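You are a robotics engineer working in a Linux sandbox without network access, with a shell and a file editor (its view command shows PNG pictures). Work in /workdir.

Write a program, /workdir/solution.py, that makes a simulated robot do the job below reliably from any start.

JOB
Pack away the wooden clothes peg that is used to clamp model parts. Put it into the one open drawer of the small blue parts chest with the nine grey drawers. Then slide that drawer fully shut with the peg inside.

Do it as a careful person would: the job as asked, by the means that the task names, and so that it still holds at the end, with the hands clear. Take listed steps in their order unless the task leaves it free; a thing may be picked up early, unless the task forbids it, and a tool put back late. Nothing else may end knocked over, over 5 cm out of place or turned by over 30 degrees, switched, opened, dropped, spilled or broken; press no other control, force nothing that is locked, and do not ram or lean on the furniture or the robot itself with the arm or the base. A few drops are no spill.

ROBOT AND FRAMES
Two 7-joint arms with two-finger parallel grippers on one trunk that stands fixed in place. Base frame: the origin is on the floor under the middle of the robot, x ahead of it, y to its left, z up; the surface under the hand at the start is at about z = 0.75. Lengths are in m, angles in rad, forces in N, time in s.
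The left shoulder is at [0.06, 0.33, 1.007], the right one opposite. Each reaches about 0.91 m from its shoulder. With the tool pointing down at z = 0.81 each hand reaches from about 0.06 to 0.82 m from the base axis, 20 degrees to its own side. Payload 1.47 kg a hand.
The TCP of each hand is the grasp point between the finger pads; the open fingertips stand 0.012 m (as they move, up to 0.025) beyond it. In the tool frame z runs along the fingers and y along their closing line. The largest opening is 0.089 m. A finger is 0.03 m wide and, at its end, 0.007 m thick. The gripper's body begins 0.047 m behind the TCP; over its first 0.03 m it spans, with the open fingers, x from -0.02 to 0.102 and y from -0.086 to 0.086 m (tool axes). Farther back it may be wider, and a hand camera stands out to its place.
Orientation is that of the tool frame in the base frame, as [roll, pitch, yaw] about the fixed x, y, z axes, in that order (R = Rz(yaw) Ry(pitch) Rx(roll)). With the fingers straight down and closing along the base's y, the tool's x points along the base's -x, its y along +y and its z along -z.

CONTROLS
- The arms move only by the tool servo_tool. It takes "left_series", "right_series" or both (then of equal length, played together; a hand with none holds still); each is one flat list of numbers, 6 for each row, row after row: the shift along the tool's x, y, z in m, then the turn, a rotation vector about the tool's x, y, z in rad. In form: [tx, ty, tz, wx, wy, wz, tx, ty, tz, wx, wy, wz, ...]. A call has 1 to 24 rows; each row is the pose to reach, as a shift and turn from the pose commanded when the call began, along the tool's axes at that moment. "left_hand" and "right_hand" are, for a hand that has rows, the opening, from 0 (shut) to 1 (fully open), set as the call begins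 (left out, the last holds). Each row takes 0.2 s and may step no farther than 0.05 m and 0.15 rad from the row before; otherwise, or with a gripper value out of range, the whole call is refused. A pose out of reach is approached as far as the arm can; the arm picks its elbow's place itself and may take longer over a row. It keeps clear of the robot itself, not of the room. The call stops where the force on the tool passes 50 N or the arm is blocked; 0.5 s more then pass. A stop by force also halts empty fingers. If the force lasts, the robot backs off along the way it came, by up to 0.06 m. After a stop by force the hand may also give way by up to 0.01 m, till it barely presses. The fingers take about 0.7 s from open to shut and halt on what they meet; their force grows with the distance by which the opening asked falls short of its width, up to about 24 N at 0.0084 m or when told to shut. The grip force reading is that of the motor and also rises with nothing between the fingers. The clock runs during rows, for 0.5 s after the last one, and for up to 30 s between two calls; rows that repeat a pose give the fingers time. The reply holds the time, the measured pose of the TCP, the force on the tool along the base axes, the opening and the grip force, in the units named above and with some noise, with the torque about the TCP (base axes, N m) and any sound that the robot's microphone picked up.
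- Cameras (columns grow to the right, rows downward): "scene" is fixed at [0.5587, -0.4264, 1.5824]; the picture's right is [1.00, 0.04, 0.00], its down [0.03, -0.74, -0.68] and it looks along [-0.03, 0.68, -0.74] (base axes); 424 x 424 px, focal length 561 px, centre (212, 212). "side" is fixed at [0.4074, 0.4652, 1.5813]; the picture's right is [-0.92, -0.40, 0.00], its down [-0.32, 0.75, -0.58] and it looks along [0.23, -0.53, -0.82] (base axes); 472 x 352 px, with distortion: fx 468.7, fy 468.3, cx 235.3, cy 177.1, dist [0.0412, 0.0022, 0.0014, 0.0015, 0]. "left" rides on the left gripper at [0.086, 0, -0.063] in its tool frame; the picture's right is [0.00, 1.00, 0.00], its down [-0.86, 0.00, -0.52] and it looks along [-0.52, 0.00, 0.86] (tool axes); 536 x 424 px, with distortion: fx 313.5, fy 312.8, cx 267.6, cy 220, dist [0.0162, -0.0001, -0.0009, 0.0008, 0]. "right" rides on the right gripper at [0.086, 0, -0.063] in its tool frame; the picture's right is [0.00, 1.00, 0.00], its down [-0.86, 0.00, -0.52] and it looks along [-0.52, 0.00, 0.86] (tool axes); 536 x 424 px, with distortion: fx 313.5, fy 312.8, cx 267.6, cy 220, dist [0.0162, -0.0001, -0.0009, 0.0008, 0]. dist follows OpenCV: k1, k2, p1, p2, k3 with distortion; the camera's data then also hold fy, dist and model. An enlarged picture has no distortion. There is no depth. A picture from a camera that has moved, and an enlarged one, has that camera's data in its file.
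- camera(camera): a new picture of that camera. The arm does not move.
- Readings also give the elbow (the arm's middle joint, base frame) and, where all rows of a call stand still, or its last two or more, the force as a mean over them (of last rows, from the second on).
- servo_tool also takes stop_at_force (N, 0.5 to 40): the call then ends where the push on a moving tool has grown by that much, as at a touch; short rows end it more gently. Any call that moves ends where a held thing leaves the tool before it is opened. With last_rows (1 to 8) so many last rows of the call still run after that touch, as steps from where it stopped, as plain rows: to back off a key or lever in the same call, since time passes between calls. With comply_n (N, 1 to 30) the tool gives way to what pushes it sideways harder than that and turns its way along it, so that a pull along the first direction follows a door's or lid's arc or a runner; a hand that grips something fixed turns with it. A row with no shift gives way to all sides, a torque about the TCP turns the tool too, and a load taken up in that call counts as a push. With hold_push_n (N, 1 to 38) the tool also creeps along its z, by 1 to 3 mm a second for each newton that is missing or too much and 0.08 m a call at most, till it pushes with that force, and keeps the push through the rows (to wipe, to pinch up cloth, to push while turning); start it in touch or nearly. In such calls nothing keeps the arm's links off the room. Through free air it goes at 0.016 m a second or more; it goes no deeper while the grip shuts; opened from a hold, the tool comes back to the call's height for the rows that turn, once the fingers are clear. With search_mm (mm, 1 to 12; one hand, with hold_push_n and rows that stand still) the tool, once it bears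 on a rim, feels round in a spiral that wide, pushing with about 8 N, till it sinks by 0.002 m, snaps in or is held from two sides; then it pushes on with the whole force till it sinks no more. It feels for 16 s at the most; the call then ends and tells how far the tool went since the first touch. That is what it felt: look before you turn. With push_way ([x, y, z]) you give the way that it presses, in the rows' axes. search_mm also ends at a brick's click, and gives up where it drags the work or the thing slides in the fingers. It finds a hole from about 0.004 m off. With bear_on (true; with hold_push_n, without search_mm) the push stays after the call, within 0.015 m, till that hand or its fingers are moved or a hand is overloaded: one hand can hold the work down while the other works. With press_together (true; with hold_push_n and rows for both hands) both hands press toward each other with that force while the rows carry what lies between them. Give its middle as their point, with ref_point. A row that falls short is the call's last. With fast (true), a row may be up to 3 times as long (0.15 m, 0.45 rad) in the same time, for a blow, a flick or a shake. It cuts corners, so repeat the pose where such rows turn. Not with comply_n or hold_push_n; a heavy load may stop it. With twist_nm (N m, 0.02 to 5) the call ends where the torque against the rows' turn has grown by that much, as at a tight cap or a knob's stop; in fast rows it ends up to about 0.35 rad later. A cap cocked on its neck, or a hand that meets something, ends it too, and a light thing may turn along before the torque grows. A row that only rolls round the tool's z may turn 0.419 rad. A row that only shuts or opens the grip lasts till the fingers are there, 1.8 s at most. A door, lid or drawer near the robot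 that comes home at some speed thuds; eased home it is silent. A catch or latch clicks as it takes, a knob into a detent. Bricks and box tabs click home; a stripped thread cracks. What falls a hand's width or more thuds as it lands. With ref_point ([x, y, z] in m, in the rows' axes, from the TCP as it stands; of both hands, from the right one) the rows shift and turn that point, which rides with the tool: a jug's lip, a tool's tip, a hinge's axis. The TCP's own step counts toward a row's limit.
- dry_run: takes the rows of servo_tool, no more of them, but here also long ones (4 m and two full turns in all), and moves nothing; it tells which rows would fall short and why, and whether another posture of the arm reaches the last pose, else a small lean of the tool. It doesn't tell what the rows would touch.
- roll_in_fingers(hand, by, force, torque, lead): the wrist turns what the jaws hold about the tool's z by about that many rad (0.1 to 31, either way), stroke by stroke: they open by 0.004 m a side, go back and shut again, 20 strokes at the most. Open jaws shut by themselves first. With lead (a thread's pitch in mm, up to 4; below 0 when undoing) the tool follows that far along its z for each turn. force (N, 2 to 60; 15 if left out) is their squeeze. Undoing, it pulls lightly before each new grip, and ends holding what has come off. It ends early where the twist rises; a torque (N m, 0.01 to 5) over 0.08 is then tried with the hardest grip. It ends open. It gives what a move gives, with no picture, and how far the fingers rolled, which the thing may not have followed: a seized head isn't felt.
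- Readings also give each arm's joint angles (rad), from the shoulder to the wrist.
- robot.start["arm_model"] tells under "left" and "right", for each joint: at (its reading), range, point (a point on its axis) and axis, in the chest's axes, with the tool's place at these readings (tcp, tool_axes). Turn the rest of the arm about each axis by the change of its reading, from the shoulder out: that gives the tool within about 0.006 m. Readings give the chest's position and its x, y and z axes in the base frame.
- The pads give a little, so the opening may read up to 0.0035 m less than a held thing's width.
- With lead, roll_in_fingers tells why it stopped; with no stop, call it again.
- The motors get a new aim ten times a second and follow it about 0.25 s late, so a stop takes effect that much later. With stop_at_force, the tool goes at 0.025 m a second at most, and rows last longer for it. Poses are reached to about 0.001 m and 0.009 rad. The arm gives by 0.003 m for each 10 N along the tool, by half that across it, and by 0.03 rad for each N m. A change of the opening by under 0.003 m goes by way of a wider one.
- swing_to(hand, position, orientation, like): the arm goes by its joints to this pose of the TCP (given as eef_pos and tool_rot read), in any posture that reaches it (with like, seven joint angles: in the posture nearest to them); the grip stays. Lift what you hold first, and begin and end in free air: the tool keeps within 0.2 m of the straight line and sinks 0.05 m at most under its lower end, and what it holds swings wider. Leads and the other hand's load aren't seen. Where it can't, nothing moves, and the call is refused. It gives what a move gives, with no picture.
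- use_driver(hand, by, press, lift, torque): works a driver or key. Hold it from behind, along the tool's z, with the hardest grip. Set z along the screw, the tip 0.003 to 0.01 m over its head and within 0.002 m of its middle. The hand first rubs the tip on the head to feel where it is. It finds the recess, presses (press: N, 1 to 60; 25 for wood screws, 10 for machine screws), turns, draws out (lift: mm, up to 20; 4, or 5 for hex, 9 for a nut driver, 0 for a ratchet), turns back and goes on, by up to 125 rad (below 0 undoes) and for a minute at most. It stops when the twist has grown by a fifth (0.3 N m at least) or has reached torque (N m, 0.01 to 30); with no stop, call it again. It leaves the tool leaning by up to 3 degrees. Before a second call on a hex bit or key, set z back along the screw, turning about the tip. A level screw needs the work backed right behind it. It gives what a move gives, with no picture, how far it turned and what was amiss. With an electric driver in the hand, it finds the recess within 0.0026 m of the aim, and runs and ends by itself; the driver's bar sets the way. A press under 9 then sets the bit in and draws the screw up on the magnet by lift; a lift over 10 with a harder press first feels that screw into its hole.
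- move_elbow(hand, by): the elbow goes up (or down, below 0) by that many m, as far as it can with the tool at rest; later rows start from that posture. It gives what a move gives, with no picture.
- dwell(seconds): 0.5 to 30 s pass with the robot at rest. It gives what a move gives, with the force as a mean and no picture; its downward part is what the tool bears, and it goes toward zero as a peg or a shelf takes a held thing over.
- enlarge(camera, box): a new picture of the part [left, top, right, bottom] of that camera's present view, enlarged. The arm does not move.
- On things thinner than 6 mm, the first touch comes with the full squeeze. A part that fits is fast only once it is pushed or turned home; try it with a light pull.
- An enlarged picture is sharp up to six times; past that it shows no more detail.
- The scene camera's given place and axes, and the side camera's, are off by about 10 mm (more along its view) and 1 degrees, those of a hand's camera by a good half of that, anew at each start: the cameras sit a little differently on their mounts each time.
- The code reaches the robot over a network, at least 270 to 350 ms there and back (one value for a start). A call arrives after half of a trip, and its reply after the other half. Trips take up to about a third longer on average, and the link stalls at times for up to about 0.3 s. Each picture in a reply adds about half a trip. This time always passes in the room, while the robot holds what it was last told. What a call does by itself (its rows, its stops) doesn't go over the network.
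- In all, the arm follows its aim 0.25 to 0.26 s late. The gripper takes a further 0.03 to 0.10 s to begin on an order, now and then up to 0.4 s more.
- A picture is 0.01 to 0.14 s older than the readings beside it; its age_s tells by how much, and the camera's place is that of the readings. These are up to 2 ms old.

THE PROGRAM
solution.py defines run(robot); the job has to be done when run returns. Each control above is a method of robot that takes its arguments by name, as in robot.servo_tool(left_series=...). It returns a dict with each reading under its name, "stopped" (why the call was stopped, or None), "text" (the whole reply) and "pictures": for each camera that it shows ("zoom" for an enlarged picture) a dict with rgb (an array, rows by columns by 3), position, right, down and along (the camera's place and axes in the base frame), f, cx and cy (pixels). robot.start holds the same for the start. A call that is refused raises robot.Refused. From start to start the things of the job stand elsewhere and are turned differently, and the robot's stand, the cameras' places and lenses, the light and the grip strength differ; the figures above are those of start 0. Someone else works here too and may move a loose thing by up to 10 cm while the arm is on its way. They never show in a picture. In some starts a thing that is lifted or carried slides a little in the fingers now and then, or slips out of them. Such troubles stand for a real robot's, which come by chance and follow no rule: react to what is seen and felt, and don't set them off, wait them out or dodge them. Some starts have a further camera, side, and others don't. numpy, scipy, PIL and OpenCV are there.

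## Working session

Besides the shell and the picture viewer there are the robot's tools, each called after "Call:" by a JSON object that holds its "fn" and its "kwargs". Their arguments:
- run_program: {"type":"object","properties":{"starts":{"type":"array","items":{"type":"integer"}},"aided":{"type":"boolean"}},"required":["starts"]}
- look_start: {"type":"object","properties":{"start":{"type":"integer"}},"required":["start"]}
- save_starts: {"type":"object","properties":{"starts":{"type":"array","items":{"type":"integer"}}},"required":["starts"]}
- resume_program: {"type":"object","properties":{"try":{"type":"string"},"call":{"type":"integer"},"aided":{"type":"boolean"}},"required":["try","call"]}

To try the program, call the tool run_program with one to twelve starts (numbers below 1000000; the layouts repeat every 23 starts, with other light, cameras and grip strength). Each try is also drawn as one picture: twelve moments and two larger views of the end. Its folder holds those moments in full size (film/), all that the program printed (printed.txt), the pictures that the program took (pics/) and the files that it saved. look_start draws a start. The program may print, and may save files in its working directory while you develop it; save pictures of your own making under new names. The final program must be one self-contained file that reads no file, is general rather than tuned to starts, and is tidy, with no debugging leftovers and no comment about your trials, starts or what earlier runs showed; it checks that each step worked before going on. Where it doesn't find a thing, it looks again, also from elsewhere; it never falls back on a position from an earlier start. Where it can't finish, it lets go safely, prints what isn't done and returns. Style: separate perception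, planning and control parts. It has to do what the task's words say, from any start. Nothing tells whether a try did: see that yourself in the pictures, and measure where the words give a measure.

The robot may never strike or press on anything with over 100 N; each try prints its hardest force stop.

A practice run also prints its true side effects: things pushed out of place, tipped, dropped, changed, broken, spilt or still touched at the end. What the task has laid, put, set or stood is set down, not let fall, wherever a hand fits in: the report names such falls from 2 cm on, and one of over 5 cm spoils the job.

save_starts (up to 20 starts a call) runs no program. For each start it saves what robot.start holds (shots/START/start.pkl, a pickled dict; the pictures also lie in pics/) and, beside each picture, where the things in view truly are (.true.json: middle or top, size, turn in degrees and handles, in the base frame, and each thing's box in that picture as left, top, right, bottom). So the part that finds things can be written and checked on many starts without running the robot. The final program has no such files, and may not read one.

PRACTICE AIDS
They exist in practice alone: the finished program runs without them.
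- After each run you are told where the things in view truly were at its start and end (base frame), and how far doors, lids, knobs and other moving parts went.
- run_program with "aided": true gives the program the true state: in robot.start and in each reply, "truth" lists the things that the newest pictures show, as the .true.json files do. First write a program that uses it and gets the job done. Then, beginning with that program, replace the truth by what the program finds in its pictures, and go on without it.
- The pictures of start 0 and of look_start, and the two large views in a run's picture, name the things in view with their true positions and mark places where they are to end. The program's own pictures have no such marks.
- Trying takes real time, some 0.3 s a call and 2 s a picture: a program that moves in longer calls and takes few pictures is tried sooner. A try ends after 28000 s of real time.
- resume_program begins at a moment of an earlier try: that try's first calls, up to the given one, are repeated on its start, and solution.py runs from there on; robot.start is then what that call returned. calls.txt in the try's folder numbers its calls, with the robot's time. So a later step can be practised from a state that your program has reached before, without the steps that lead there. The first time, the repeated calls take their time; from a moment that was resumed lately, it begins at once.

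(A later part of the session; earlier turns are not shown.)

```bash
cd /workdir; cat dev/parts/0_head.py dev/parts/1_chest.py dev/parts/2_peg.py
```

```text
"""Put the clothes peg into the open drawer of the parts chest and slide the drawer shut.

Perception finds the chest, the peg and the things around it with a hand camera, which it
calibrates on the chest. Planning turns these into hand poses that keep clear of the room.
Control moves the arms. The job at the end of the file strings the steps together.

Lengths are in metres, angles in degrees. A pose is a 4 x 4 matrix in the base frame. The
chest's frame lies on the desk under the middle of its front: x into it, y left, z up.
"""
import contextlib
import itertools
from dataclasses import dataclass, replace

import cv2
import numpy as np
from scipy.optimize import least_squares
from scipy.spatial import cKDTree
from scipy.spatial.transform import Rotation

# ======================================================================================
# Sizes of things and shared geometry
# ======================================================================================

DESK_Z = 0.75
PEG_LENGTH, PEG_WIDTH, PEG_HEIGHT = 0.072, 0.012, 0.010
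CHEST_DEPTH, CHEST_WIDTH, CHEST_HEIGHT = 0.134, 0.250, 0.160
DRAWER_WIDTH, DRAWER_HEIGHT = 0.074, 0.044
DRAWER_WALL, DRAWER_FLOOR = 0.003, 0.004
DRAWER_CELLS = [(y, z) for z in (0.027, 0.079, 0.131) for y in (-0.082, 0.0, 0.082)]
KNOB_LENGTH, KNOB_RADIUS, KNOB_DROP = 0.019, 0.008, 0.005

X, Y, Z = np.eye(3)


def turn(axis, degrees):
    return Rotation.from_rotvec(np.radians(degrees) * np.asarray(axis)).as_matrix()


def make_pose(position, rotation):
    pose = np.eye(4)
    pose[:3, :3], pose[:3, 3] = rotation, position
    return pose


def shifted(pose, shift):
    return make_pose(pose[:3, 3] + shift, pose[:3, :3])


def place(pose, points):
    """Points given in the frame of a pose, in the frame that the pose is given in."""
    return np.asarray(points) @ pose[:3, :3].T + pose[:3, 3]


def relative(pose, points):
    """The inverse of place."""
    return (np.asarray(points) - pose[:3, 3]) @ pose[:3, :3]


def within(pose, points, low, high):
    """Which points lie in a box that is given in the frame of a pose."""
    points = relative(pose, points)
    return ((points > low) & (points < high)).all(axis=1)


def box_corners(low, high):
    return np.array(list(itertools.product(*zip(low, high))))


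@dataclass(frozen=True)
class Chest:
    origin: np.ndarray
    yaw: float
    cell: tuple = None  # middle (y, z) of the open drawer's front
    pull: float = 0.0  # how far that drawer stands out

    @property
    def pose(self):
        return make_pose(self.origin, turn(Z, self.yaw))

    @property
    def inward(self):
        return turn(Z, self.yaw) @ X

    def drawer_box(self):
        """Low and high corner of the part of the drawer that stands out, in the chest's frame."""
        y, z = self.cell
        return (np.array([-self.pull, y - DRAWER_WIDTH / 2, z - DRAWER_HEIGHT / 2]),
                np.array([0.0, y + DRAWER_WIDTH / 2, z + DRAWER_HEIGHT / 2]))

    def drawer_floor(self):
        """The middle of the open part of the drawer's floor, in the base frame."""
        y, z = self.cell
        return place(self.pose, [(DRAWER_WALL - self.pull) / 2, y, z - DRAWER_HEIGHT / 2 + DRAWER_FLOOR])


@dataclass(frozen=True)
class Peg:
    centre: np.ndarray
    yaw: float

    @property
    def pose(self):
        return make_pose(self.centre, turn(Z, self.yaw))

    def corners(self, grown=0.0):
        half = np.array([PEG_LENGTH / 2 + grown, PEG_WIDTH / 2 + grown, PEG_HEIGHT / 2])
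        return place(self.pose, box_corners(-half, half))

    def distance(self, other):
        return np.linalg.norm(self.centre - other.centre)


# ======================================================================================
# Perception
# ======================================================================================

class View:
    """A picture without lens distortion, and the pose of the camera that took it."""

    def __init__(self, picture, mount=np.zeros(6)):
        self.matrix = np.array([[picture["f"], 0, picture["cx"] - 0.5],
                                [0, picture.get("fy", picture["f"]), picture["cy"] - 0.5],
                                [0, 0, 1]])
        rgb = np.asarray(picture["rgb"], np.float32)
        if "dist" in picture:
            maps = cv2.initUndistortRectifyMap(self.matrix, np.asarray(picture["dist"], float), None,
                                               self.matrix, rgb.shape[1::-1], cv2.CV_32FC1)
            rgb = cv2.remap(rgb, *maps, cv2.INTER_CUBIC, borderMode=cv2.BORDER_REPLICATE)
        self.rgb = rgb.clip(0, 255)
        self.grey = self.rgb.mean(axis=2)
        axes = np.column_stack([picture["right"], picture["down"], picture["along"]])
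        self.reported = make_pose(picture["position"], Rotation.from_matrix(axes).as_matrix())
        self.set_mount(mount)

    def set_mount(self, mount):
        """Correct the reported pose by a shift and a rotation vector in the camera's axes."""
        self.pose = self.reported @ make_pose(mount[:3], Rotation.from_rotvec(mount[3:]).as_matrix())

    def project(self, points):
        seen = relative(self.pose, points) @ self.matrix.T
        return seen[..., :2] / np.maximum(seen[..., 2:], 1e-3)

    def pixel_size(self, point):
        """The length that one pixel spans at this point."""
        return np.linalg.norm(point - self.pose[:3, 3]) / self.matrix[0, 0]

    def contains(self, pixels, border=2):
        size = np.array(self.grey.shape[::-1])
        return ((pixels >= border) & (pixels < size - border)).all(axis=-1)

    def on_plane(self, pixels, height):
        """Where the rays through these pixels meet the level plane at this height."""
        rays = np.c_[pixels, np.ones(len(pixels))] @ np.linalg.inv(self.matrix).T @ self.pose[:3, :3].T
        return self.pose[:3, 3] + rays * ((height - self.pose[2, 3]) / rays[:, 2:])

    def rectify(self, image, corner, column_step, row_step, size):
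        """The image as it lies on a flat grid in space; 0 where the picture doesn't reach."""
        grid = np.column_stack([column_step, row_step, corner - self.pose[:3, 3]])
        homography = self.matrix @ self.pose[:3, :3].T @ grid
        return cv2.warpPerspective(image, homography, size, flags=cv2.INTER_LINEAR | cv2.WARP_INVERSE_MAP)


def sample(image, pixels):
    pixels = pixels.astype(np.float32)
    return cv2.remap(image, pixels[..., 0], pixels[..., 1], cv2.INTER_LINEAR, borderMode=cv2.BORDER_REPLICATE)


def correlate(image, pattern, noise):
    """Normalised correlation at each offset of the pattern; contrast below the noise counts little."""
    rows, columns = pattern.shape
    sums, squares = (table[rows:, columns:] - table[:-rows, columns:] - table[rows:, :-columns]
                     + table[:-rows, :-columns] for table in cv2.integral2(image, sdepth=cv2.CV_64F))
    spread = squares - sums ** 2 / pattern.size + pattern.size * noise ** 2
    pattern = pattern - pattern.mean()
    return cv2.matchTemplate(image, pattern, cv2.TM_CCORR) / np.sqrt(spread) / np.linalg.norm(pattern)


# ---- The chest -----------------------------------------------------------------------

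FRONT_STEP, FRONT_MARGIN = 0.002, 0.015


def front_pattern():
    """The chest's front as light drawers in a dark frame; columns run along y, rows along z."""
    y, z = np.meshgrid(np.arange(-CHEST_WIDTH / 2 - FRONT_MARGIN, CHEST_WIDTH / 2 + FRONT_MARGIN, FRONT_STEP),
                       np.arange(-FRONT_MARGIN, CHEST_HEIGHT + FRONT_MARGIN, FRONT_STEP))
    pattern = np.where((abs(y) < CHEST_WIDTH / 2) & (z > 0), -1.0, -0.5)
    for cell_y, cell_z in DRAWER_CELLS:
        inside = np.minimum(DRAWER_WIDTH / 2 - abs(y - cell_y), DRAWER_HEIGHT / 2 - abs(z - cell_z))
        pattern += 2 * np.clip(inside / FRONT_STEP + 0.5, 0, 1)
    return cv2.GaussianBlur(pattern.astype(np.float32), (0, 0), 1.0)


def match_front(view, guesses, slack_y, slack_z):
    """Slide the front's pattern over the picture in the plane of each guess: (best fit, chest)."""
    red, _, blue = cv2.split(np.log(view.rgb + 15))
    lightness = np.maximum(red - 2 * np.maximum(blue - red, 0) - np.median(red), -0.7)
    pattern = front_pattern()
    pad_y, pad_z = round(slack_y / FRONT_STEP), round(slack_z / FRONT_STEP)
    size = (pattern.shape[1] + 2 * pad_y, pattern.shape[0] + 2 * pad_z)
    best = (-1.0, None)
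    for guess in guesses:
        across, up = guess.pose[:3, 1] * FRONT_STEP, Z * FRONT_STEP
        corner = place(guess.pose, [0, -CHEST_WIDTH / 2 - FRONT_MARGIN, -FRONT_MARGIN])
        strip = view.rectify(lightness, corner - pad_y * across - pad_z * up, across, up, size)
        _, fit, _, (column, row) = cv2.minMaxLoc(correlate(strip, pattern, 0.1))
        if fit > best[0]:
            best = (fit, replace(guess, origin=guess.origin + (column - pad_y) * across + (row - pad_z) * up))
    return best


def spot_chest(views):
    """Search the desk ahead for the chest; its rough place, or None."""
    guesses = [Chest(np.array([x, 0.0, DESK_Z]), yaw)
               for yaw in range(-30, 31, 6) for x in np.arange(0.5, 1.05, 0.015)]
    fit, chest = max((match_front(view, guesses, 0.5, 0.012) for view in views), key=lambda match: match[0])
    return chest if fit > 0.6 else None


def front_outline(cell, pull):
    """Points on the border of a drawer's front, the border's direction and the way into the front."""
    half = np.array([0, DRAWER_WIDTH, DRAWER_HEIGHT]) / 2
    points, along, inward = [], [], []
    for side, way, count in ((Y, Z, 6), (-Y, Z, 6), (Z, Y, 9), (-Z, Y, 9)):
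        for part in np.linspace(-0.85, 0.85, count):
            points.append([-pull, *cell] + (side + part * way) * half)
            along.append(way)
            inward.append(-side)
    return np.array([points, along, inward])


def hidden_by_drawer(view, chest, points):
    """Which points, given in the chest's frame, lie behind the open drawer."""
    low, high = chest.drawer_box()
    eye = relative(chest.pose, view.pose[:3, 3])
    rays = points - eye + 1e-9
    near, far = (low - 0.004 - eye) / rays, (high + 0.004 - eye) / rays
    return np.minimum(near, far).max(axis=1) < np.maximum(near, far).min(axis=1).clip(max=1)


def edge_profiles(view, chest, outline, offsets):
    """Pixels and normals of an outline, and the rise in brightness at offsets along the normals."""
    points, along, inward = outline
    pixels, ahead, inside = (view.project(place(chest.pose, points + 1e-3 * way)) for way in (0, along, inward))
    normals = (ahead - pixels)[:, ::-1] * [1, -1]
    normals *= np.sign((normals * (inside - pixels)).sum(axis=1))[:, None]
    normals /= np.linalg.norm(normals, axis=1, keepdims=True) + 1e-9
    spots = pixels[:, None] + offsets[:, None] * normals[:, None]
    rise = sample(view.grey, spots + normals[:, None]) - sample(view.grey, spots - normals[:, None])
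    return pixels, normals, rise * view.contains(spots).all(axis=1)[:, None]


def find_edges(view, chest, outline, reach):
    """The points of an outline whose edge shows within reach pixels, with its pixels and normals."""
    offsets = np.arange(-reach, reach + 0.01, 0.5)
    pixels, normals, rise = edge_profiles(view, chest, outline, offsets)
    rows, peak = np.arange(len(rise)), rise[:, 1:-1].argmax(axis=1) + 1
    before, top, after = rise[rows, peak - 1], rise[rows, peak], rise[rows, peak + 1]
    clear = (top > 15) & (top >= before) & (top >= after)
    found = offsets[peak] + 0.25 * (after - before) / np.maximum(2 * top - before - after, 1e-3)
    return outline[0][clear], (pixels + found[:, None] * normals)[clear], normals[clear]


def shut_drawer_edges(view, chest, reach):
    outline = np.concatenate([front_outline(cell, 0.0) for cell in DRAWER_CELLS if cell != chest.cell], axis=1)
    if chest.cell:
        outline = outline[:, ~hidden_by_drawer(view, chest, outline[0])]
    return find_edges(view, chest, outline, reach)


def adjust(views, chest, mount, matches, free_mount):
    """Move the chest, and the camera on its mount if free, so that the points meet their edges."""
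    def unpack(values):
        moved = replace(chest, origin=values[:3], yaw=values[3])
        return moved, values[4:] if free_mount else mount

    def misfit(values):
        moved, trial = unpack(values)
        parts = [[(moved.origin[2] - DESK_Z) / 0.002], trial / np.repeat([0.02, 0.03], 3)]
        for view, (points, pixels, normals) in zip(views, matches):
            view.set_mount(trial)
            parts.append(((view.project(place(moved.pose, points)) - pixels) * normals).sum(axis=1))
        return np.concatenate(parts)

    start = np.r_[chest.origin, chest.yaw, mount if free_mount else []]
    values = least_squares(misfit, start, loss="soft_l1", f_scale=0.4, x_scale="jac").x
    return (*unpack(values), misfit(values)[7:])


def drawer_support(views, chest):
    """How plainly the pictures show the drawer's front where the chest says it is, from 0 to 1."""
    outline = front_outline(chest.cell, chest.pull)
    rises = [edge_profiles(view, chest, outline, np.zeros(1))[2] for view in views]
    return np.tanh(np.maximum(np.concatenate(rises), 0) / 60).mean()


def measure_pull(views, chest):
    """The chest with the distance that its drawer stands out as the pictures show it."""
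    return max((replace(chest, pull=pull) for pull in np.arange(-0.004, 0.125, 0.0005)),
               key=lambda trial: drawer_support(views, trial))


def fit_chest(views, rough, mount=None):
    """The chest's exact place, its open drawer and the camera's mount error, or None.

    With a mount given, the camera is taken as calibrated and the open drawer as known."""
    free_mount = mount is None
    mount = np.zeros(6) if free_mount else mount
    corners = np.array([[0, y, z] for y in (-0.1, 0.1) for z in (0.02, 0.14)] * 2)
    matches = []
    for view in views:
        guesses = [replace(rough, origin=rough.origin + rough.inward * depth, yaw=rough.yaw + yaw)
                   for depth in np.arange(-0.04, 0.041, 0.005) for yaw in (-6, -3, 0, 3, 6)]
        _, seen = match_front(view, guesses, 0.035, 0.026)
        matches.append((corners, view.project(place(seen.pose, corners)), np.repeat(np.eye(2), 4, axis=0)))
    chest, mount, _ = adjust(views, rough, mount, matches, free_mount)
    for reach in (4.0, 2.5, 2.0):
        matches = [shut_drawer_edges(view, chest, reach) for view in views]
        chest, mount, misfit = adjust(views, chest, mount, matches, free_mount)
        if chest.cell is None:
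            chest = max((replace(chest, cell=cell, pull=pull)
                         for cell in DRAWER_CELLS for pull in np.arange(0.04, 0.125, 0.002)),
                        key=lambda trial: drawer_support(views, trial))
    chest = measure_pull(views, chest)
    if min(len(match[0]) for match in matches) < 50 or np.median(abs(misfit)) > 0.6:
        return None
    return chest, mount


# ---- The peg -------------------------------------------------------------------------

WOOD_CUES = (0.8, 1.6, 0.0)  # the weight of lightness beside warmth: as a rule, in glare, in shadow


def woodiness(view, cue):
    """High where the picture is warm and light like bare wood."""
    red, _, blue = cv2.split(np.log(view.rgb + 12))
    return cv2.GaussianBlur(red - blue + cue * red, (0, 0), 0.8)


def broad_part(image, pixel_size):
    """The image without those of its peaks that are as narrow as the peg."""
    size = 2 * round(0.011 / pixel_size) + 1
    return cv2.morphologyEx(image, cv2.MORPH_OPEN, cv2.getStructuringElement(cv2.MORPH_ELLIPSE, (size, size)))


def spot_bars(view, chest):
    """Bars of the peg's size before the chest that are woodier than all around them, plainest first."""
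    step, count = 0.002, 600
    wood, middle = woodiness(view, WOOD_CUES[0]), place(chest.pose, [-0.3, -0.1, PEG_HEIGHT / 2])
    wood -= broad_part(wood, view.pixel_size(np.r_[view.pose[:2, 3], DESK_Z]))
    found = []
    for yaw in range(0, 180, 10):
        along, across = (turn(Z, yaw) * step).T[:2]
        corner = middle - count / 2 * (along + across)
        cells = cv2.blur(view.rectify(wood, corner, along, across, (count, count)), (11, 5))

        def cell(column, row):
            return np.roll(cells, (-row, -column), axis=(0, 1))

        steps = [cell(third, 0) - cell(third, side) for third in (-12, 0, 12) for side in (-8, 8)]
        steps += [cell(12 * end, 0) - cell(27 * end, 0) for end in (-1, 1)]
        contrast = np.min(steps, axis=0) * np.mean(steps, axis=0).clip(0, 1)
        peaks = (contrast > 0.015) & (contrast >= cv2.dilate(contrast, np.ones((21, 21))))
        found += [(contrast[row, column], Peg(corner + column * along + row * across, yaw))
                  for row, column in np.argwhere(peaks)]
    bars = []
    for _, bar in sorted(found, key=lambda item: -item[0]):
        if relative(chest.pose, bar.centre)[0] < 0 and all(bar.distance(other) > 0.03 for other in bars):
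            bars.append(bar)
    return bars


def outline_mask(view, points):
    """The pixels within the outline of these points."""
    hull = cv2.convexHull(view.project(points).clip(-2000, 2000).round().astype(np.int32))
    return cv2.fillConvexPoly(np.zeros(view.grey.shape, np.uint8), hull, 1) > 0


def woody_patch(view, rough, cue):
    """Two masks: the narrow woody patch at the peg's rough place, and all that is as woody."""
    wood = woodiness(view, cue)
    inner, near, around = (outline_mask(view, rough.corners(grown)) for grown in (0.0, 0.012, 0.02))
    nothing = np.zeros_like(inner)
    if inner.sum() < 60 or not (around & ~near).any():
        return nothing, nothing
    peg_level, desk_level = np.percentile(wood[inner], 80), np.percentile(wood[around & ~near], 60)
    if peg_level - desk_level < 0.15:
        return nothing, nothing
    woody = (wood > 0.45 * peg_level + 0.55 * desk_level).astype(np.uint8)
    broad = cv2.dilate(broad_part(woody, view.pixel_size(rough.centre)), np.ones((5, 5)))
    narrow = around & (woody > broad)
    _, labels, stats, _ = cv2.connectedComponentsWithStats(narrow.astype(np.uint8))
    parts = np.unique(labels[inner & narrow])
    return np.isin(labels, parts[stats[parts, cv2.CC_STAT_AREA] > 0.03 * inner.sum()]), woody > 0


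def fit_outline(view, rough, patch):
    """The peg whose outline fits a patch best, and the worst misfit."""
    angles = np.linspace(0, 2 * np.pi, 72, endpoint=False)
    ways = np.array([np.cos(angles), np.sin(angles)])
    extents = (np.argwhere(patch)[:, ::-1] @ ways).max(axis=0) + 0.5

    def unpack(values):
        return Peg(np.r_[values[:2], rough.centre[2]], values[2])

    def misfit(values):
        return (view.project(unpack(values).corners()) @ ways).max(axis=0) - extents

    fit = least_squares(misfit, np.r_[rough.centre[:2], rough.yaw], loss="soft_l1", x_scale=[1e-3, 1e-3, 1])
    return unpack(fit.x), abs(fit.fun).max() * view.pixel_size(rough.centre)


def share(mask, region):
    return (mask & region).sum() / max(region.sum(), 1)


def measure_peg(view, rough):
    """The exact place of a peg near a rough one; None unless a patch of its shape lies there on its own."""
    for cue in WOOD_CUES:
        patch, woody = woody_patch(view, rough, cue)
        if patch.any():
            peg, misfit = fit_outline(view, rough, patch)
            inner, near, around = (outline_mask(view, peg.corners(grown)) for grown in (0.0, 0.003, 0.007))
            if misfit < 0.004 and share(patch, inner) > 0.58 and share(woody, around & ~near) < 0.15:
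                return peg
    return None


def peg_still_shows(view, peg):
    """Whether the peg is where it was measured. From close by, the hand's shadow may hide half of it."""
    outline = outline_mask(view, peg.corners(0.004))
    patches = [woody_patch(view, peg, cue)[0] for cue in WOOD_CUES]
    return any(share(patch, outline) > 0.17 and share(outline, patch) > 0.99 for patch in patches)


def spot_pegs(view, chest):
    """All that looks like the peg lying on the desk, the likeliest first."""
    return [peg for peg in (measure_peg(view, bar) for bar in spot_bars(view, chest)) if peg]


def confirm_peg(views, chest, rough):
    """The peg near a rough place, where two of the views agree on it; else None."""
    bars = [bar for view in views[::2] for bar in spot_bars(view, chest) if bar.distance(rough) < 0.15]
    for bar in sorted(bars, key=rough.distance):
        pegs = filter(None, (measure_peg(view, bar) for view in views))
        for one, other in itertools.combinations(pegs, 2):
            if one.distance(other) < 0.003:
                return Peg((one.centre + other.centre) / 2, (one.yaw + other.yaw) / 2)
    return None


def wood_in_drawer(view, chest):
    """The warm pixels that show through the open top of the grey drawer."""
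    low, high = chest.drawer_box()
    top = box_corners(np.r_[low[:2] + DRAWER_WALL, high[2]], high - [0, DRAWER_WALL, 0])
    warmth, inside = woodiness(view, 0.0), outline_mask(view, place(chest.pose, top))
    return np.argwhere(inside & (warmth > np.median(warmth[inside]) + 0.15))[:, ::-1] if inside.any() else []


def peg_shows_in_drawer(view, chest):
    """Whether a view from above shows a good part of the peg in the drawer."""
    whole = outline_mask(view, Peg(chest.drawer_floor(), chest.yaw).corners()).sum()
    return len(wood_in_drawer(view, chest)) > 0.15 * whole


def spot_leaning_peg(view, chest):
    """Where the peg crosses the top of the drawer's front, or None. The view is too low to show the floor."""
    pixels = wood_in_drawer(view, chest)
    edge = place(chest.pose, [[-chest.pull, chest.cell[0] + y, chest.cell[1] + DRAWER_HEIGHT / 2]
                              for y in np.linspace(-0.028, 0.028, 29)])
    if len(pixels) * view.pixel_size(edge.mean(axis=0)) ** 2 < 0.004 * PEG_WIDTH:
        return None
    return edge[np.linalg.norm(view.project(edge) - pixels.mean(axis=0), axis=1).argmin()]
```

```bash
cd /workdir; cat dev/parts/3_clutter.py dev/parts/4_plan.py
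```

```text
# ---- Other things on the desk --------------------------------------------------------

def map_clutter(views):
    """Points on things that stand on the desk, by stereo from views a few centimetres apart.

    Level planes are swept from near the camera to far below it. A pixel belongs to the plane on
    which the views agree, and counts if that one fits far better than any near the desk or below."""
    def window(image):
        return cv2.blur(image, (9, 9))

    def texture(view):
        grey = np.log(cv2.GaussianBlur(view.grey, (0, 0), 1.0) + 20)
        return grey - cv2.GaussianBlur(grey, (0, 0), 4.0)

    first, images = views[0], [texture(view) for view in views]
    eye, size = first.pose[:3, 3], first.grey.shape[::-1]
    rays = first.pose[:3, :3] @ np.linalg.inv(first.matrix)
    heights = eye[2] - 1 / np.arange(0.01, 10.0, 0.08)
    energy = window(images[0] ** 2) + 0.01 ** 2
    fits = np.ones((len(heights), *first.grey.shape), np.float32)
    for view, image in zip(views[1:], images[1:]):
        for fit, height in zip(fits, heights):
            parallax = np.outer(eye - view.pose[:3, 3], rays[2]) / (height - eye[2])
            seen = cv2.warpPerspective(image, view.matrix @ view.pose[:3, :3].T @ (rays + parallax), size,
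                                       flags=cv2.INTER_LINEAR | cv2.WARP_INVERSE_MAP)
            np.minimum(fit, window(images[0] * seen) / np.sqrt(energy * (window(seen ** 2) + 0.01 ** 2)), out=fit)
    best, level = fits.max(axis=0), heights[fits.argmax(axis=0)]
    flat = fits[heights < DESK_Z + PEG_HEIGHT + 0.004].max(axis=0)
    raised = (best > 0.85) & (1 - best < 0.4 * (1 - flat))
    rows, columns = np.nonzero(cv2.erode(raised.astype(np.uint8), np.ones((3, 3))))
    points = first.on_plane(np.c_[columns, rows], level[rows, columns, None])
    cells, counts = np.unique(np.round(points / 0.005), axis=0, return_counts=True)
    cells = cells * 0.005
    support = np.array([counts[near].sum() for near in cKDTree(cells).query_ball_point(cells, 0.012)])
    return cells[support > 40]


# ======================================================================================
# Planning
# ======================================================================================

# ---- The hand ------------------------------------------------------------------------

FULL_OPENING, PAD_HALF_WIDTH = 0.089, 0.016
SHOULDER, ARM_SPAN = np.array([0.06, 0.33, 1.007]), 0.642
WRIST_BEHIND, WRIST_ASIDE = 0.247, 0.076
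CAMERA_PLACE, CAMERA_DIP = np.array([0.086, 0.0, -0.063]), 59.0
HAND_BODY = [((-0.030, -0.052, -0.100), (0.030, 0.052, -0.047)),  # palm
             ((-0.040, -0.052, -0.155), (0.040, 0.052, -0.100)),  # drive
             ((-0.058, -0.025, -0.120), (0.000, 0.025, -0.083)),  # connector
             ((0.000, -0.016, -0.130), (0.110, 0.016, -0.068)),  # camera
             ((-0.043, -0.043, -0.300), (0.043, 0.043, -0.155))]  # wrist


def finger_reach(opening):
    """How far the fingertips stand beyond the TCP."""
    return np.interp(opening, [0.03, 0.06, FULL_OPENING], [0.025, 0.021, 0.012])


def hand_shape(opening, load=()):
    """The hand, and a load given as points, as boxes in the tool frame: [box, low or high, axis]."""
    half, tip = opening / 2, finger_reach(opening)
    finger = np.array([((-PAD_HALF_WIDTH, half, -0.015), (PAD_HALF_WIDTH, half + 0.007, tip)),
                       ((-0.009, half, -0.025), (0.009, half + 0.014, tip - 0.008)),
                       ((-0.012, half, -0.047), (0.012, half + 0.033, -0.018)),
                       ((-0.012, half, -0.060), (0.012, min(half + 0.054, 0.088), -0.032))])
    held = [(point - 0.004, point + 0.004) for point in load]
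    return np.array([*finger, *np.sort(finger * [1, -1, 1], axis=1), *HAND_BODY, *held])


def hand_rotation(heading, lean):
    """Fingers down, closing across the heading, their tips leaning along it; the camera behind."""
    return turn(Z, heading) @ turn(Y, -lean) @ np.diag([-1.0, 1.0, -1.0])


def tip_pose(spot, heading, lean, opening):
    """The pose that puts the lowest edge of the pads at a spot."""
    rotation = hand_rotation(heading, lean)
    return make_pose(spot - rotation @ [np.sign(lean) * PAD_HALF_WIDTH, 0, finger_reach(opening)], rotation)


def bearing(side, point):
    """The heading from a shoulder to a point; side is 1 for the left arm and -1 for the right."""
    return np.degrees(np.arctan2(point[1] - side * SHOULDER[1], point[0] - SHOULDER[0]))


def within_span(side, pose):
    """Whether the wrist is near enough to the shoulder in this pose of the hand."""
    shoulder = relative(pose, SHOULDER * [1, side, 1])
    return np.hypot(np.linalg.norm(shoulder[:2]) - WRIST_ASIDE, shoulder[2] + WRIST_BEHIND) < ARM_SPAN


def difference(start, goal):
    """The shift and rotation vector from one pose to another, in the axes of the first."""
    change = np.linalg.inv(start) @ goal
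    return np.r_[change[:3, 3], Rotation.from_matrix(change[:3, :3]).as_rotvec()]


def line(start, goal, step=0.01):
    """Poses after the start up to the goal, at most a step, or a turn to match, apart."""
    shift, spin = np.split(difference(start, goal), 2)
    count = max(1, int(np.ceil(max(np.linalg.norm(shift), np.linalg.norm(spin) / 3.2) / step)))
    return [start @ make_pose(shift * part, Rotation.from_rotvec(spin * part).as_matrix())
            for part in np.arange(1, count + 1) / count]


# ---- Keeping clear -------------------------------------------------------------------

SHELF_OVERHANG, SHELF_HEIGHT = 0.095, 0.44  # of the shelf over the chest, in the chest's frame
SAFE_HEIGHT, MARGIN = 0.10, 0.006


def box_surface(low, high, spacing=0.006):
    grid = np.stack(np.meshgrid(*(np.linspace(a, b, int((b - a) / spacing) + 2) for a, b in zip(low, high))), -1)
    return grid[(np.isclose(grid, low) | np.isclose(grid, high)).any(axis=-1)]


def furniture_points(chest):
    """Points all over the chest, its knobs, its open drawer and the shelf."""
    parts = [box_surface([0, -CHEST_WIDTH / 2, 0], [CHEST_DEPTH, CHEST_WIDTH / 2, CHEST_HEIGHT]),
             box_surface([-SHELF_OVERHANG, -0.5, SHELF_HEIGHT], [0, 0.2, SHELF_HEIGHT + 0.02], 0.02)]
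    for cell in DRAWER_CELLS:
        foot = np.array([-chest.pull if cell == chest.cell else 0, cell[0], cell[1] - KNOB_DROP])
        parts.append(box_surface(foot - [KNOB_LENGTH, KNOB_RADIUS, KNOB_RADIUS], foot + [0, KNOB_RADIUS, KNOB_RADIUS]))
    if chest.cell and chest.pull > 0:
        parts.append(box_surface(*chest.drawer_box()))
    return place(chest.pose, np.concatenate(parts))


def clutter_columns(tops, chest, peg):
    """Points from the desk up to those seen points that are neither on the furniture nor on the peg."""
    low, high = chest.drawer_box()
    on_drawer = within(chest.pose, tops, low - [KNOB_LENGTH + 0.02, 0.02, 0.03], high + 0.02)
    grown = np.array([PEG_LENGTH / 2 + 0.006, PEG_WIDTH / 2 + 0.008, 0.022])
    tops = tops[~on_drawer & ~within(peg.pose, tops, -grown, grown)]
    tops = tops[cKDTree(furniture_points(chest)).query(tops)[0] > 0.015]
    columns = np.concatenate([tops - drop * Z for drop in np.arange(0, 0.2, 0.005)])
    return np.unique(np.round(columns[columns[:, 2] > DESK_Z] / 0.005), axis=0) * 0.005


class Room:
    """What the hand keeps clear of. The open is the air high over the desk and well before the chest."""

    def __init__(self, chest, clutter):
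        self.chest = chest
        self.points = np.concatenate([furniture_points(chest), clutter])

    def clearance(self, poses, shape):
        """The least gap, up to 0.03, between the room and a hand of this shape in any of the poses."""
        least = 0.03
        for pose in poses:
            near = within(pose, self.points, shape.min(axis=(0, 1)) - least, shape.max(axis=(0, 1)) + least)
            points = relative(pose, self.points[near])[:, None]
            gaps = np.maximum(shape[:, 0] - points, points - shape[:, 1]).clip(min=0)
            least = np.linalg.norm(gaps, axis=2).min(initial=least)
        return least

    def shift_to_open(self, pose, shape):
        """The shifts, back and up, that take the hand into the open."""
        corners = relative(self.chest.pose, place(pose, np.concatenate([box_corners(*box) for box in shape])))
        ahead = corners[:, 0].max() + max(self.chest.pull + KNOB_LENGTH, SHELF_OVERHANG + 0.02) + 0.02
        return -max(ahead, 0) * self.chest.inward, max(SAFE_HEIGHT - corners[:, 2].min(), 0) * Z

    def in_the_open(self, pose, shape):
        return shifted(pose, sum(self.shift_to_open(pose, shape)))

    def way_out(self, pose, shape):
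        """The clearest way from a pose into the open: (its clearance, its corner, its end)."""
        back, up = self.shift_to_open(pose, shape)
        end = shifted(pose, back + up)
        corners = [shifted(pose, shift) for shift in (up, (back + up) / 2, up / 3, back + up / 3, back)]
        clearances = [self.clearance(line(pose, corner) + line(corner, end), shape) for corner in corners]
        return max(clearances), corners[np.argmax(clearances)], end

    def way_in(self, start, goal, shape):
        """The legs of a way from a pose in the open to a goal, each a list of poses."""
        _, corner, entry = self.way_out(goal, shape)
        return [[self.in_the_open(pose, shape) for pose in line(start, entry, 0.04)], [corner], [goal]]


# ---- Where to look from --------------------------------------------------------------

def camera_pose(eye, heading, dip, twist=0.0):
    """The hand's pose that puts its camera at the eye, looking along the heading and dip below level."""
    along = turn(Z, heading) @ turn(Y, dip) @ X
    rotation = turn(along, -twist) @ hand_rotation(heading, CAMERA_DIP - dip)
    return make_pose(eye - rotation @ CAMERA_PLACE, rotation)


def aimed_pose(target, distance, heading, dip, twist=0.0):
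    return camera_pose(target - distance * turn(Z, heading) @ turn(Y, dip) @ X, heading, dip, twist)


def overview_pose(side, heading):
    return camera_pose(np.array([0.3, side * 0.17, DESK_Z + 0.35]), side * heading, 38)


def survey_poses(chest, side):
    """Views of the chest's front that differ enough to tell the chest's place from the mount's error."""
    middle = place(chest.pose, [0, 0, CHEST_HEIGHT / 2])
    return [aimed_pose(middle, distance, bearing(side, middle) + side * swing, dip, side * twist)
            for distance, swing, dip, twist in
            ((0.43, 18, 45, 10), (0.36, 38, 32, 40), (0.31, 20, 15, 15), (0.38, 8, 35, -5))]


def drawer_view_poses(chest, side):
    """Views from above that show the drawer's inside and how far it stands out."""
    y, z = chest.cell
    return [camera_pose(place(chest.pose, [-back, y + side * aside, z + up]), chest.yaw + side * 3, dip)
            for back, aside, up, dip in ((0.285, 0.035, 0.23, 43), (0.265, 0.0, 0.17, 36))]


def rim_view_pose(chest, side):
    """A view just over the drawer's rim, which shows only what sticks up in the drawer."""
    y, z = chest.cell
    return camera_pose(place(chest.pose, [-0.28, y, z + DRAWER_HEIGHT / 2 + 0.04]), chest.yaw + side * 3, 22)


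def desk_view_pose(chest, target, side):
    """A view down on a spot of the desk, from between the robot's trunk and the chest's surroundings."""
    height = 0.23
    eye = np.array([max(target[0] - 0.11, 0.27), target[1], DESK_Z + height])
    eye -= chest.inward * max(relative(chest.pose, eye)[0] + 0.29, 0)
    dip = np.clip(np.degrees(np.arctan2(height, target[0] - eye[0])), 35, 80)
    return camera_pose(eye, side * 10, dip)


def stereo_poses(chest, target, side, variant):
    """Three views side by side. Each variant looks from a slightly different place."""
    aside, up = ((0, 0), (0.02, 0.025), (-0.02, 0.01))[variant % 3]
    first = shifted(desk_view_pose(chest, target, side), [0, side * aside, up])
    return [shifted(first, shift) for shift in (0, 0.04 * side * Y, 0.01 * Z - 0.04 * X)]


def search_targets(chest):
    return [place(chest.pose, [x, y, 0]) for y in (-0.08, 0.08, -0.26) for x in (-0.3, -0.55, -0.08)]


# ---- Grasps, and the poses at the drawer ---------------------------------------------

STOW_LEAN, PUSH_LEAN = 35, 45  # leaning back keeps the wrist out from under the shelf
PEG_OPENING, KNOB_OPENING, TUCK_OPENING = 0.034, 0.030, 0.045
OVER_RIM = DRAWER_HEIGHT - DRAWER_FLOOR + 0.008  # a height over the drawer's floor


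@dataclass(frozen=True)
class Grasp:
    spot: np.ndarray  # where the lowest edge of the pads meets the desk
    heading: float
    lean: float
    opening: float
    span: float  # of the peg between the pads
    offset: float  # of the peg's middle ahead of the spot

    @property
    def fits_drawer(self):
        return self.lean == STOW_LEAN and self.offset == 0 and self.span == PEG_WIDTH

    def pose(self, height=0.0):
        return tip_pose(self.spot + height * Z, self.heading, self.lean, self.opening)

    def hover(self):
        return self.pose(0.014) @ make_pose(-0.025 * Z, np.eye(3))

    def load(self):
        """Points along the held peg in the tool frame; the closing pads have turned it square."""
        way = X if self.span == PEG_WIDTH else Y
        points = self.offset * X + PEG_HEIGHT / 2 * Z + np.outer(np.linspace(-0.45, 0.45, 9), PEG_LENGTH * way)
        return relative(tip_pose(np.zeros(3), 0, self.lean, self.span), points)


def grasp_choices(peg, side):
    """Pinches across the peg, square or askew, and from end to end: (cost, grasp)."""
    foot = peg.centre * [1, 1, 0] + DESK_Z * Z
    pinches = [(90, 0.0, PEG_LENGTH, FULL_OPENING, 5.0)]
    for askew, ahead, play in itertools.product((0, -15, 15, -30, 30, -42, 42), (0, -0.014, 0.014, -0.027, 0.027),
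                                                (PEG_OPENING - PEG_WIDTH, 0.011)):
        opening = (PEG_WIDTH + 0.04 * abs(np.sin(np.radians(askew)))) / np.cos(np.radians(askew)) + play
        pinches.append((askew, ahead, PEG_WIDTH, opening, (askew / 20) ** 2 + abs(ahead) / 0.02 + 0.005 / play))
    for (askew, ahead, span, opening, cost), flip, lean in itertools.product(pinches, (0, 180), (STOW_LEAN, 42, 18, 0)):
        along = turn(Z, peg.yaw + flip) @ X
        heading = (peg.yaw + flip + askew + 180) % 360 - 180
        grasp = Grasp(foot - ahead * along, heading, lean, opening, span, ahead)
        if side * bearing(side, foot) < side * heading < 165 and within_span(side, grasp.pose()):
            yield cost + abs(heading) / 120 + (0 if grasp.fits_drawer else 3), grasp


def plan_grasps(room, peg, side):
    """The grasps that keep clear of the room, the best first: (cost, grasp)."""
    rated = []
    for cost, grasp in grasp_choices(peg, side):
        gap = room.clearance([grasp.pose(), grasp.pose(0.014), grasp.hover()], hand_shape(grasp.opening))
        if gap > MARGIN:
            rated.append((cost + max(0.02 - gap, 0) / 0.007, grasp))
    for cost, grasp in sorted(rated, key=lambda item: item[0]):
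        if room.way_out(grasp.hover(), hand_shape(grasp.opening))[0] > MARGIN:
            yield cost, grasp


def reaches_drawer(chest, side):
    return chest.cell is None or within_span(side, stow_pose(chest, 0.06))


def arm_cost(room, peg, side):
    """How awkward it is for this arm to take the peg to the drawer."""
    cost, _ = next(plan_grasps(room, peg, side), (np.inf, None))
    return cost + (0 if reaches_drawer(room.chest, side) else 6)


def plan_set_down(room, grasp, side):
    """The same grasp at the freest spot before the chest, turned so that the peg is easy to take."""
    heading = room.chest.yaw + side * 10
    choices = [replace(grasp, spot=place(room.chest.pose, [x, y, 0]), heading=heading)
               for x in (-0.27, -0.35) for y in (-0.03, 0.03, -0.09)]
    return max(choices, key=lambda choice: room.clearance([choice.pose()], hand_shape(FULL_OPENING, grasp.load())))


def stow_pose(chest, height, inward=0.0):
    """The pose that holds the peg lengthwise at a height over the drawer's floor."""
    return tip_pose(chest.drawer_floor() + height * Z + inward * chest.inward, chest.yaw, STOW_LEAN, PEG_WIDTH)


def tuck_pose(chest, spot, height):
    """The open fingers on both sides of a peg that leans on a spot of the drawer's front."""
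    return tip_pose(spot + height * Z - 0.003 * chest.inward, chest.yaw, STOW_LEAN, TUCK_OPENING)


def push_pose(chest, pull):
    """The fingers on both sides of the knob, their tips on the front of a drawer that is this far out."""
    rotation = hand_rotation(chest.yaw, PUSH_LEAN)
    tips = place(chest.pose, [-pull, chest.cell[0], chest.cell[1] - 0.001])
    return make_pose(tips - rotation @ [-PAD_HALF_WIDTH, 0, finger_reach(KNOB_OPENING)], rotation)


def rest_pose(side):
    return make_pose([0.24, side * 0.48, DESK_Z + 0.28], hand_rotation(side * 50, 0))
```

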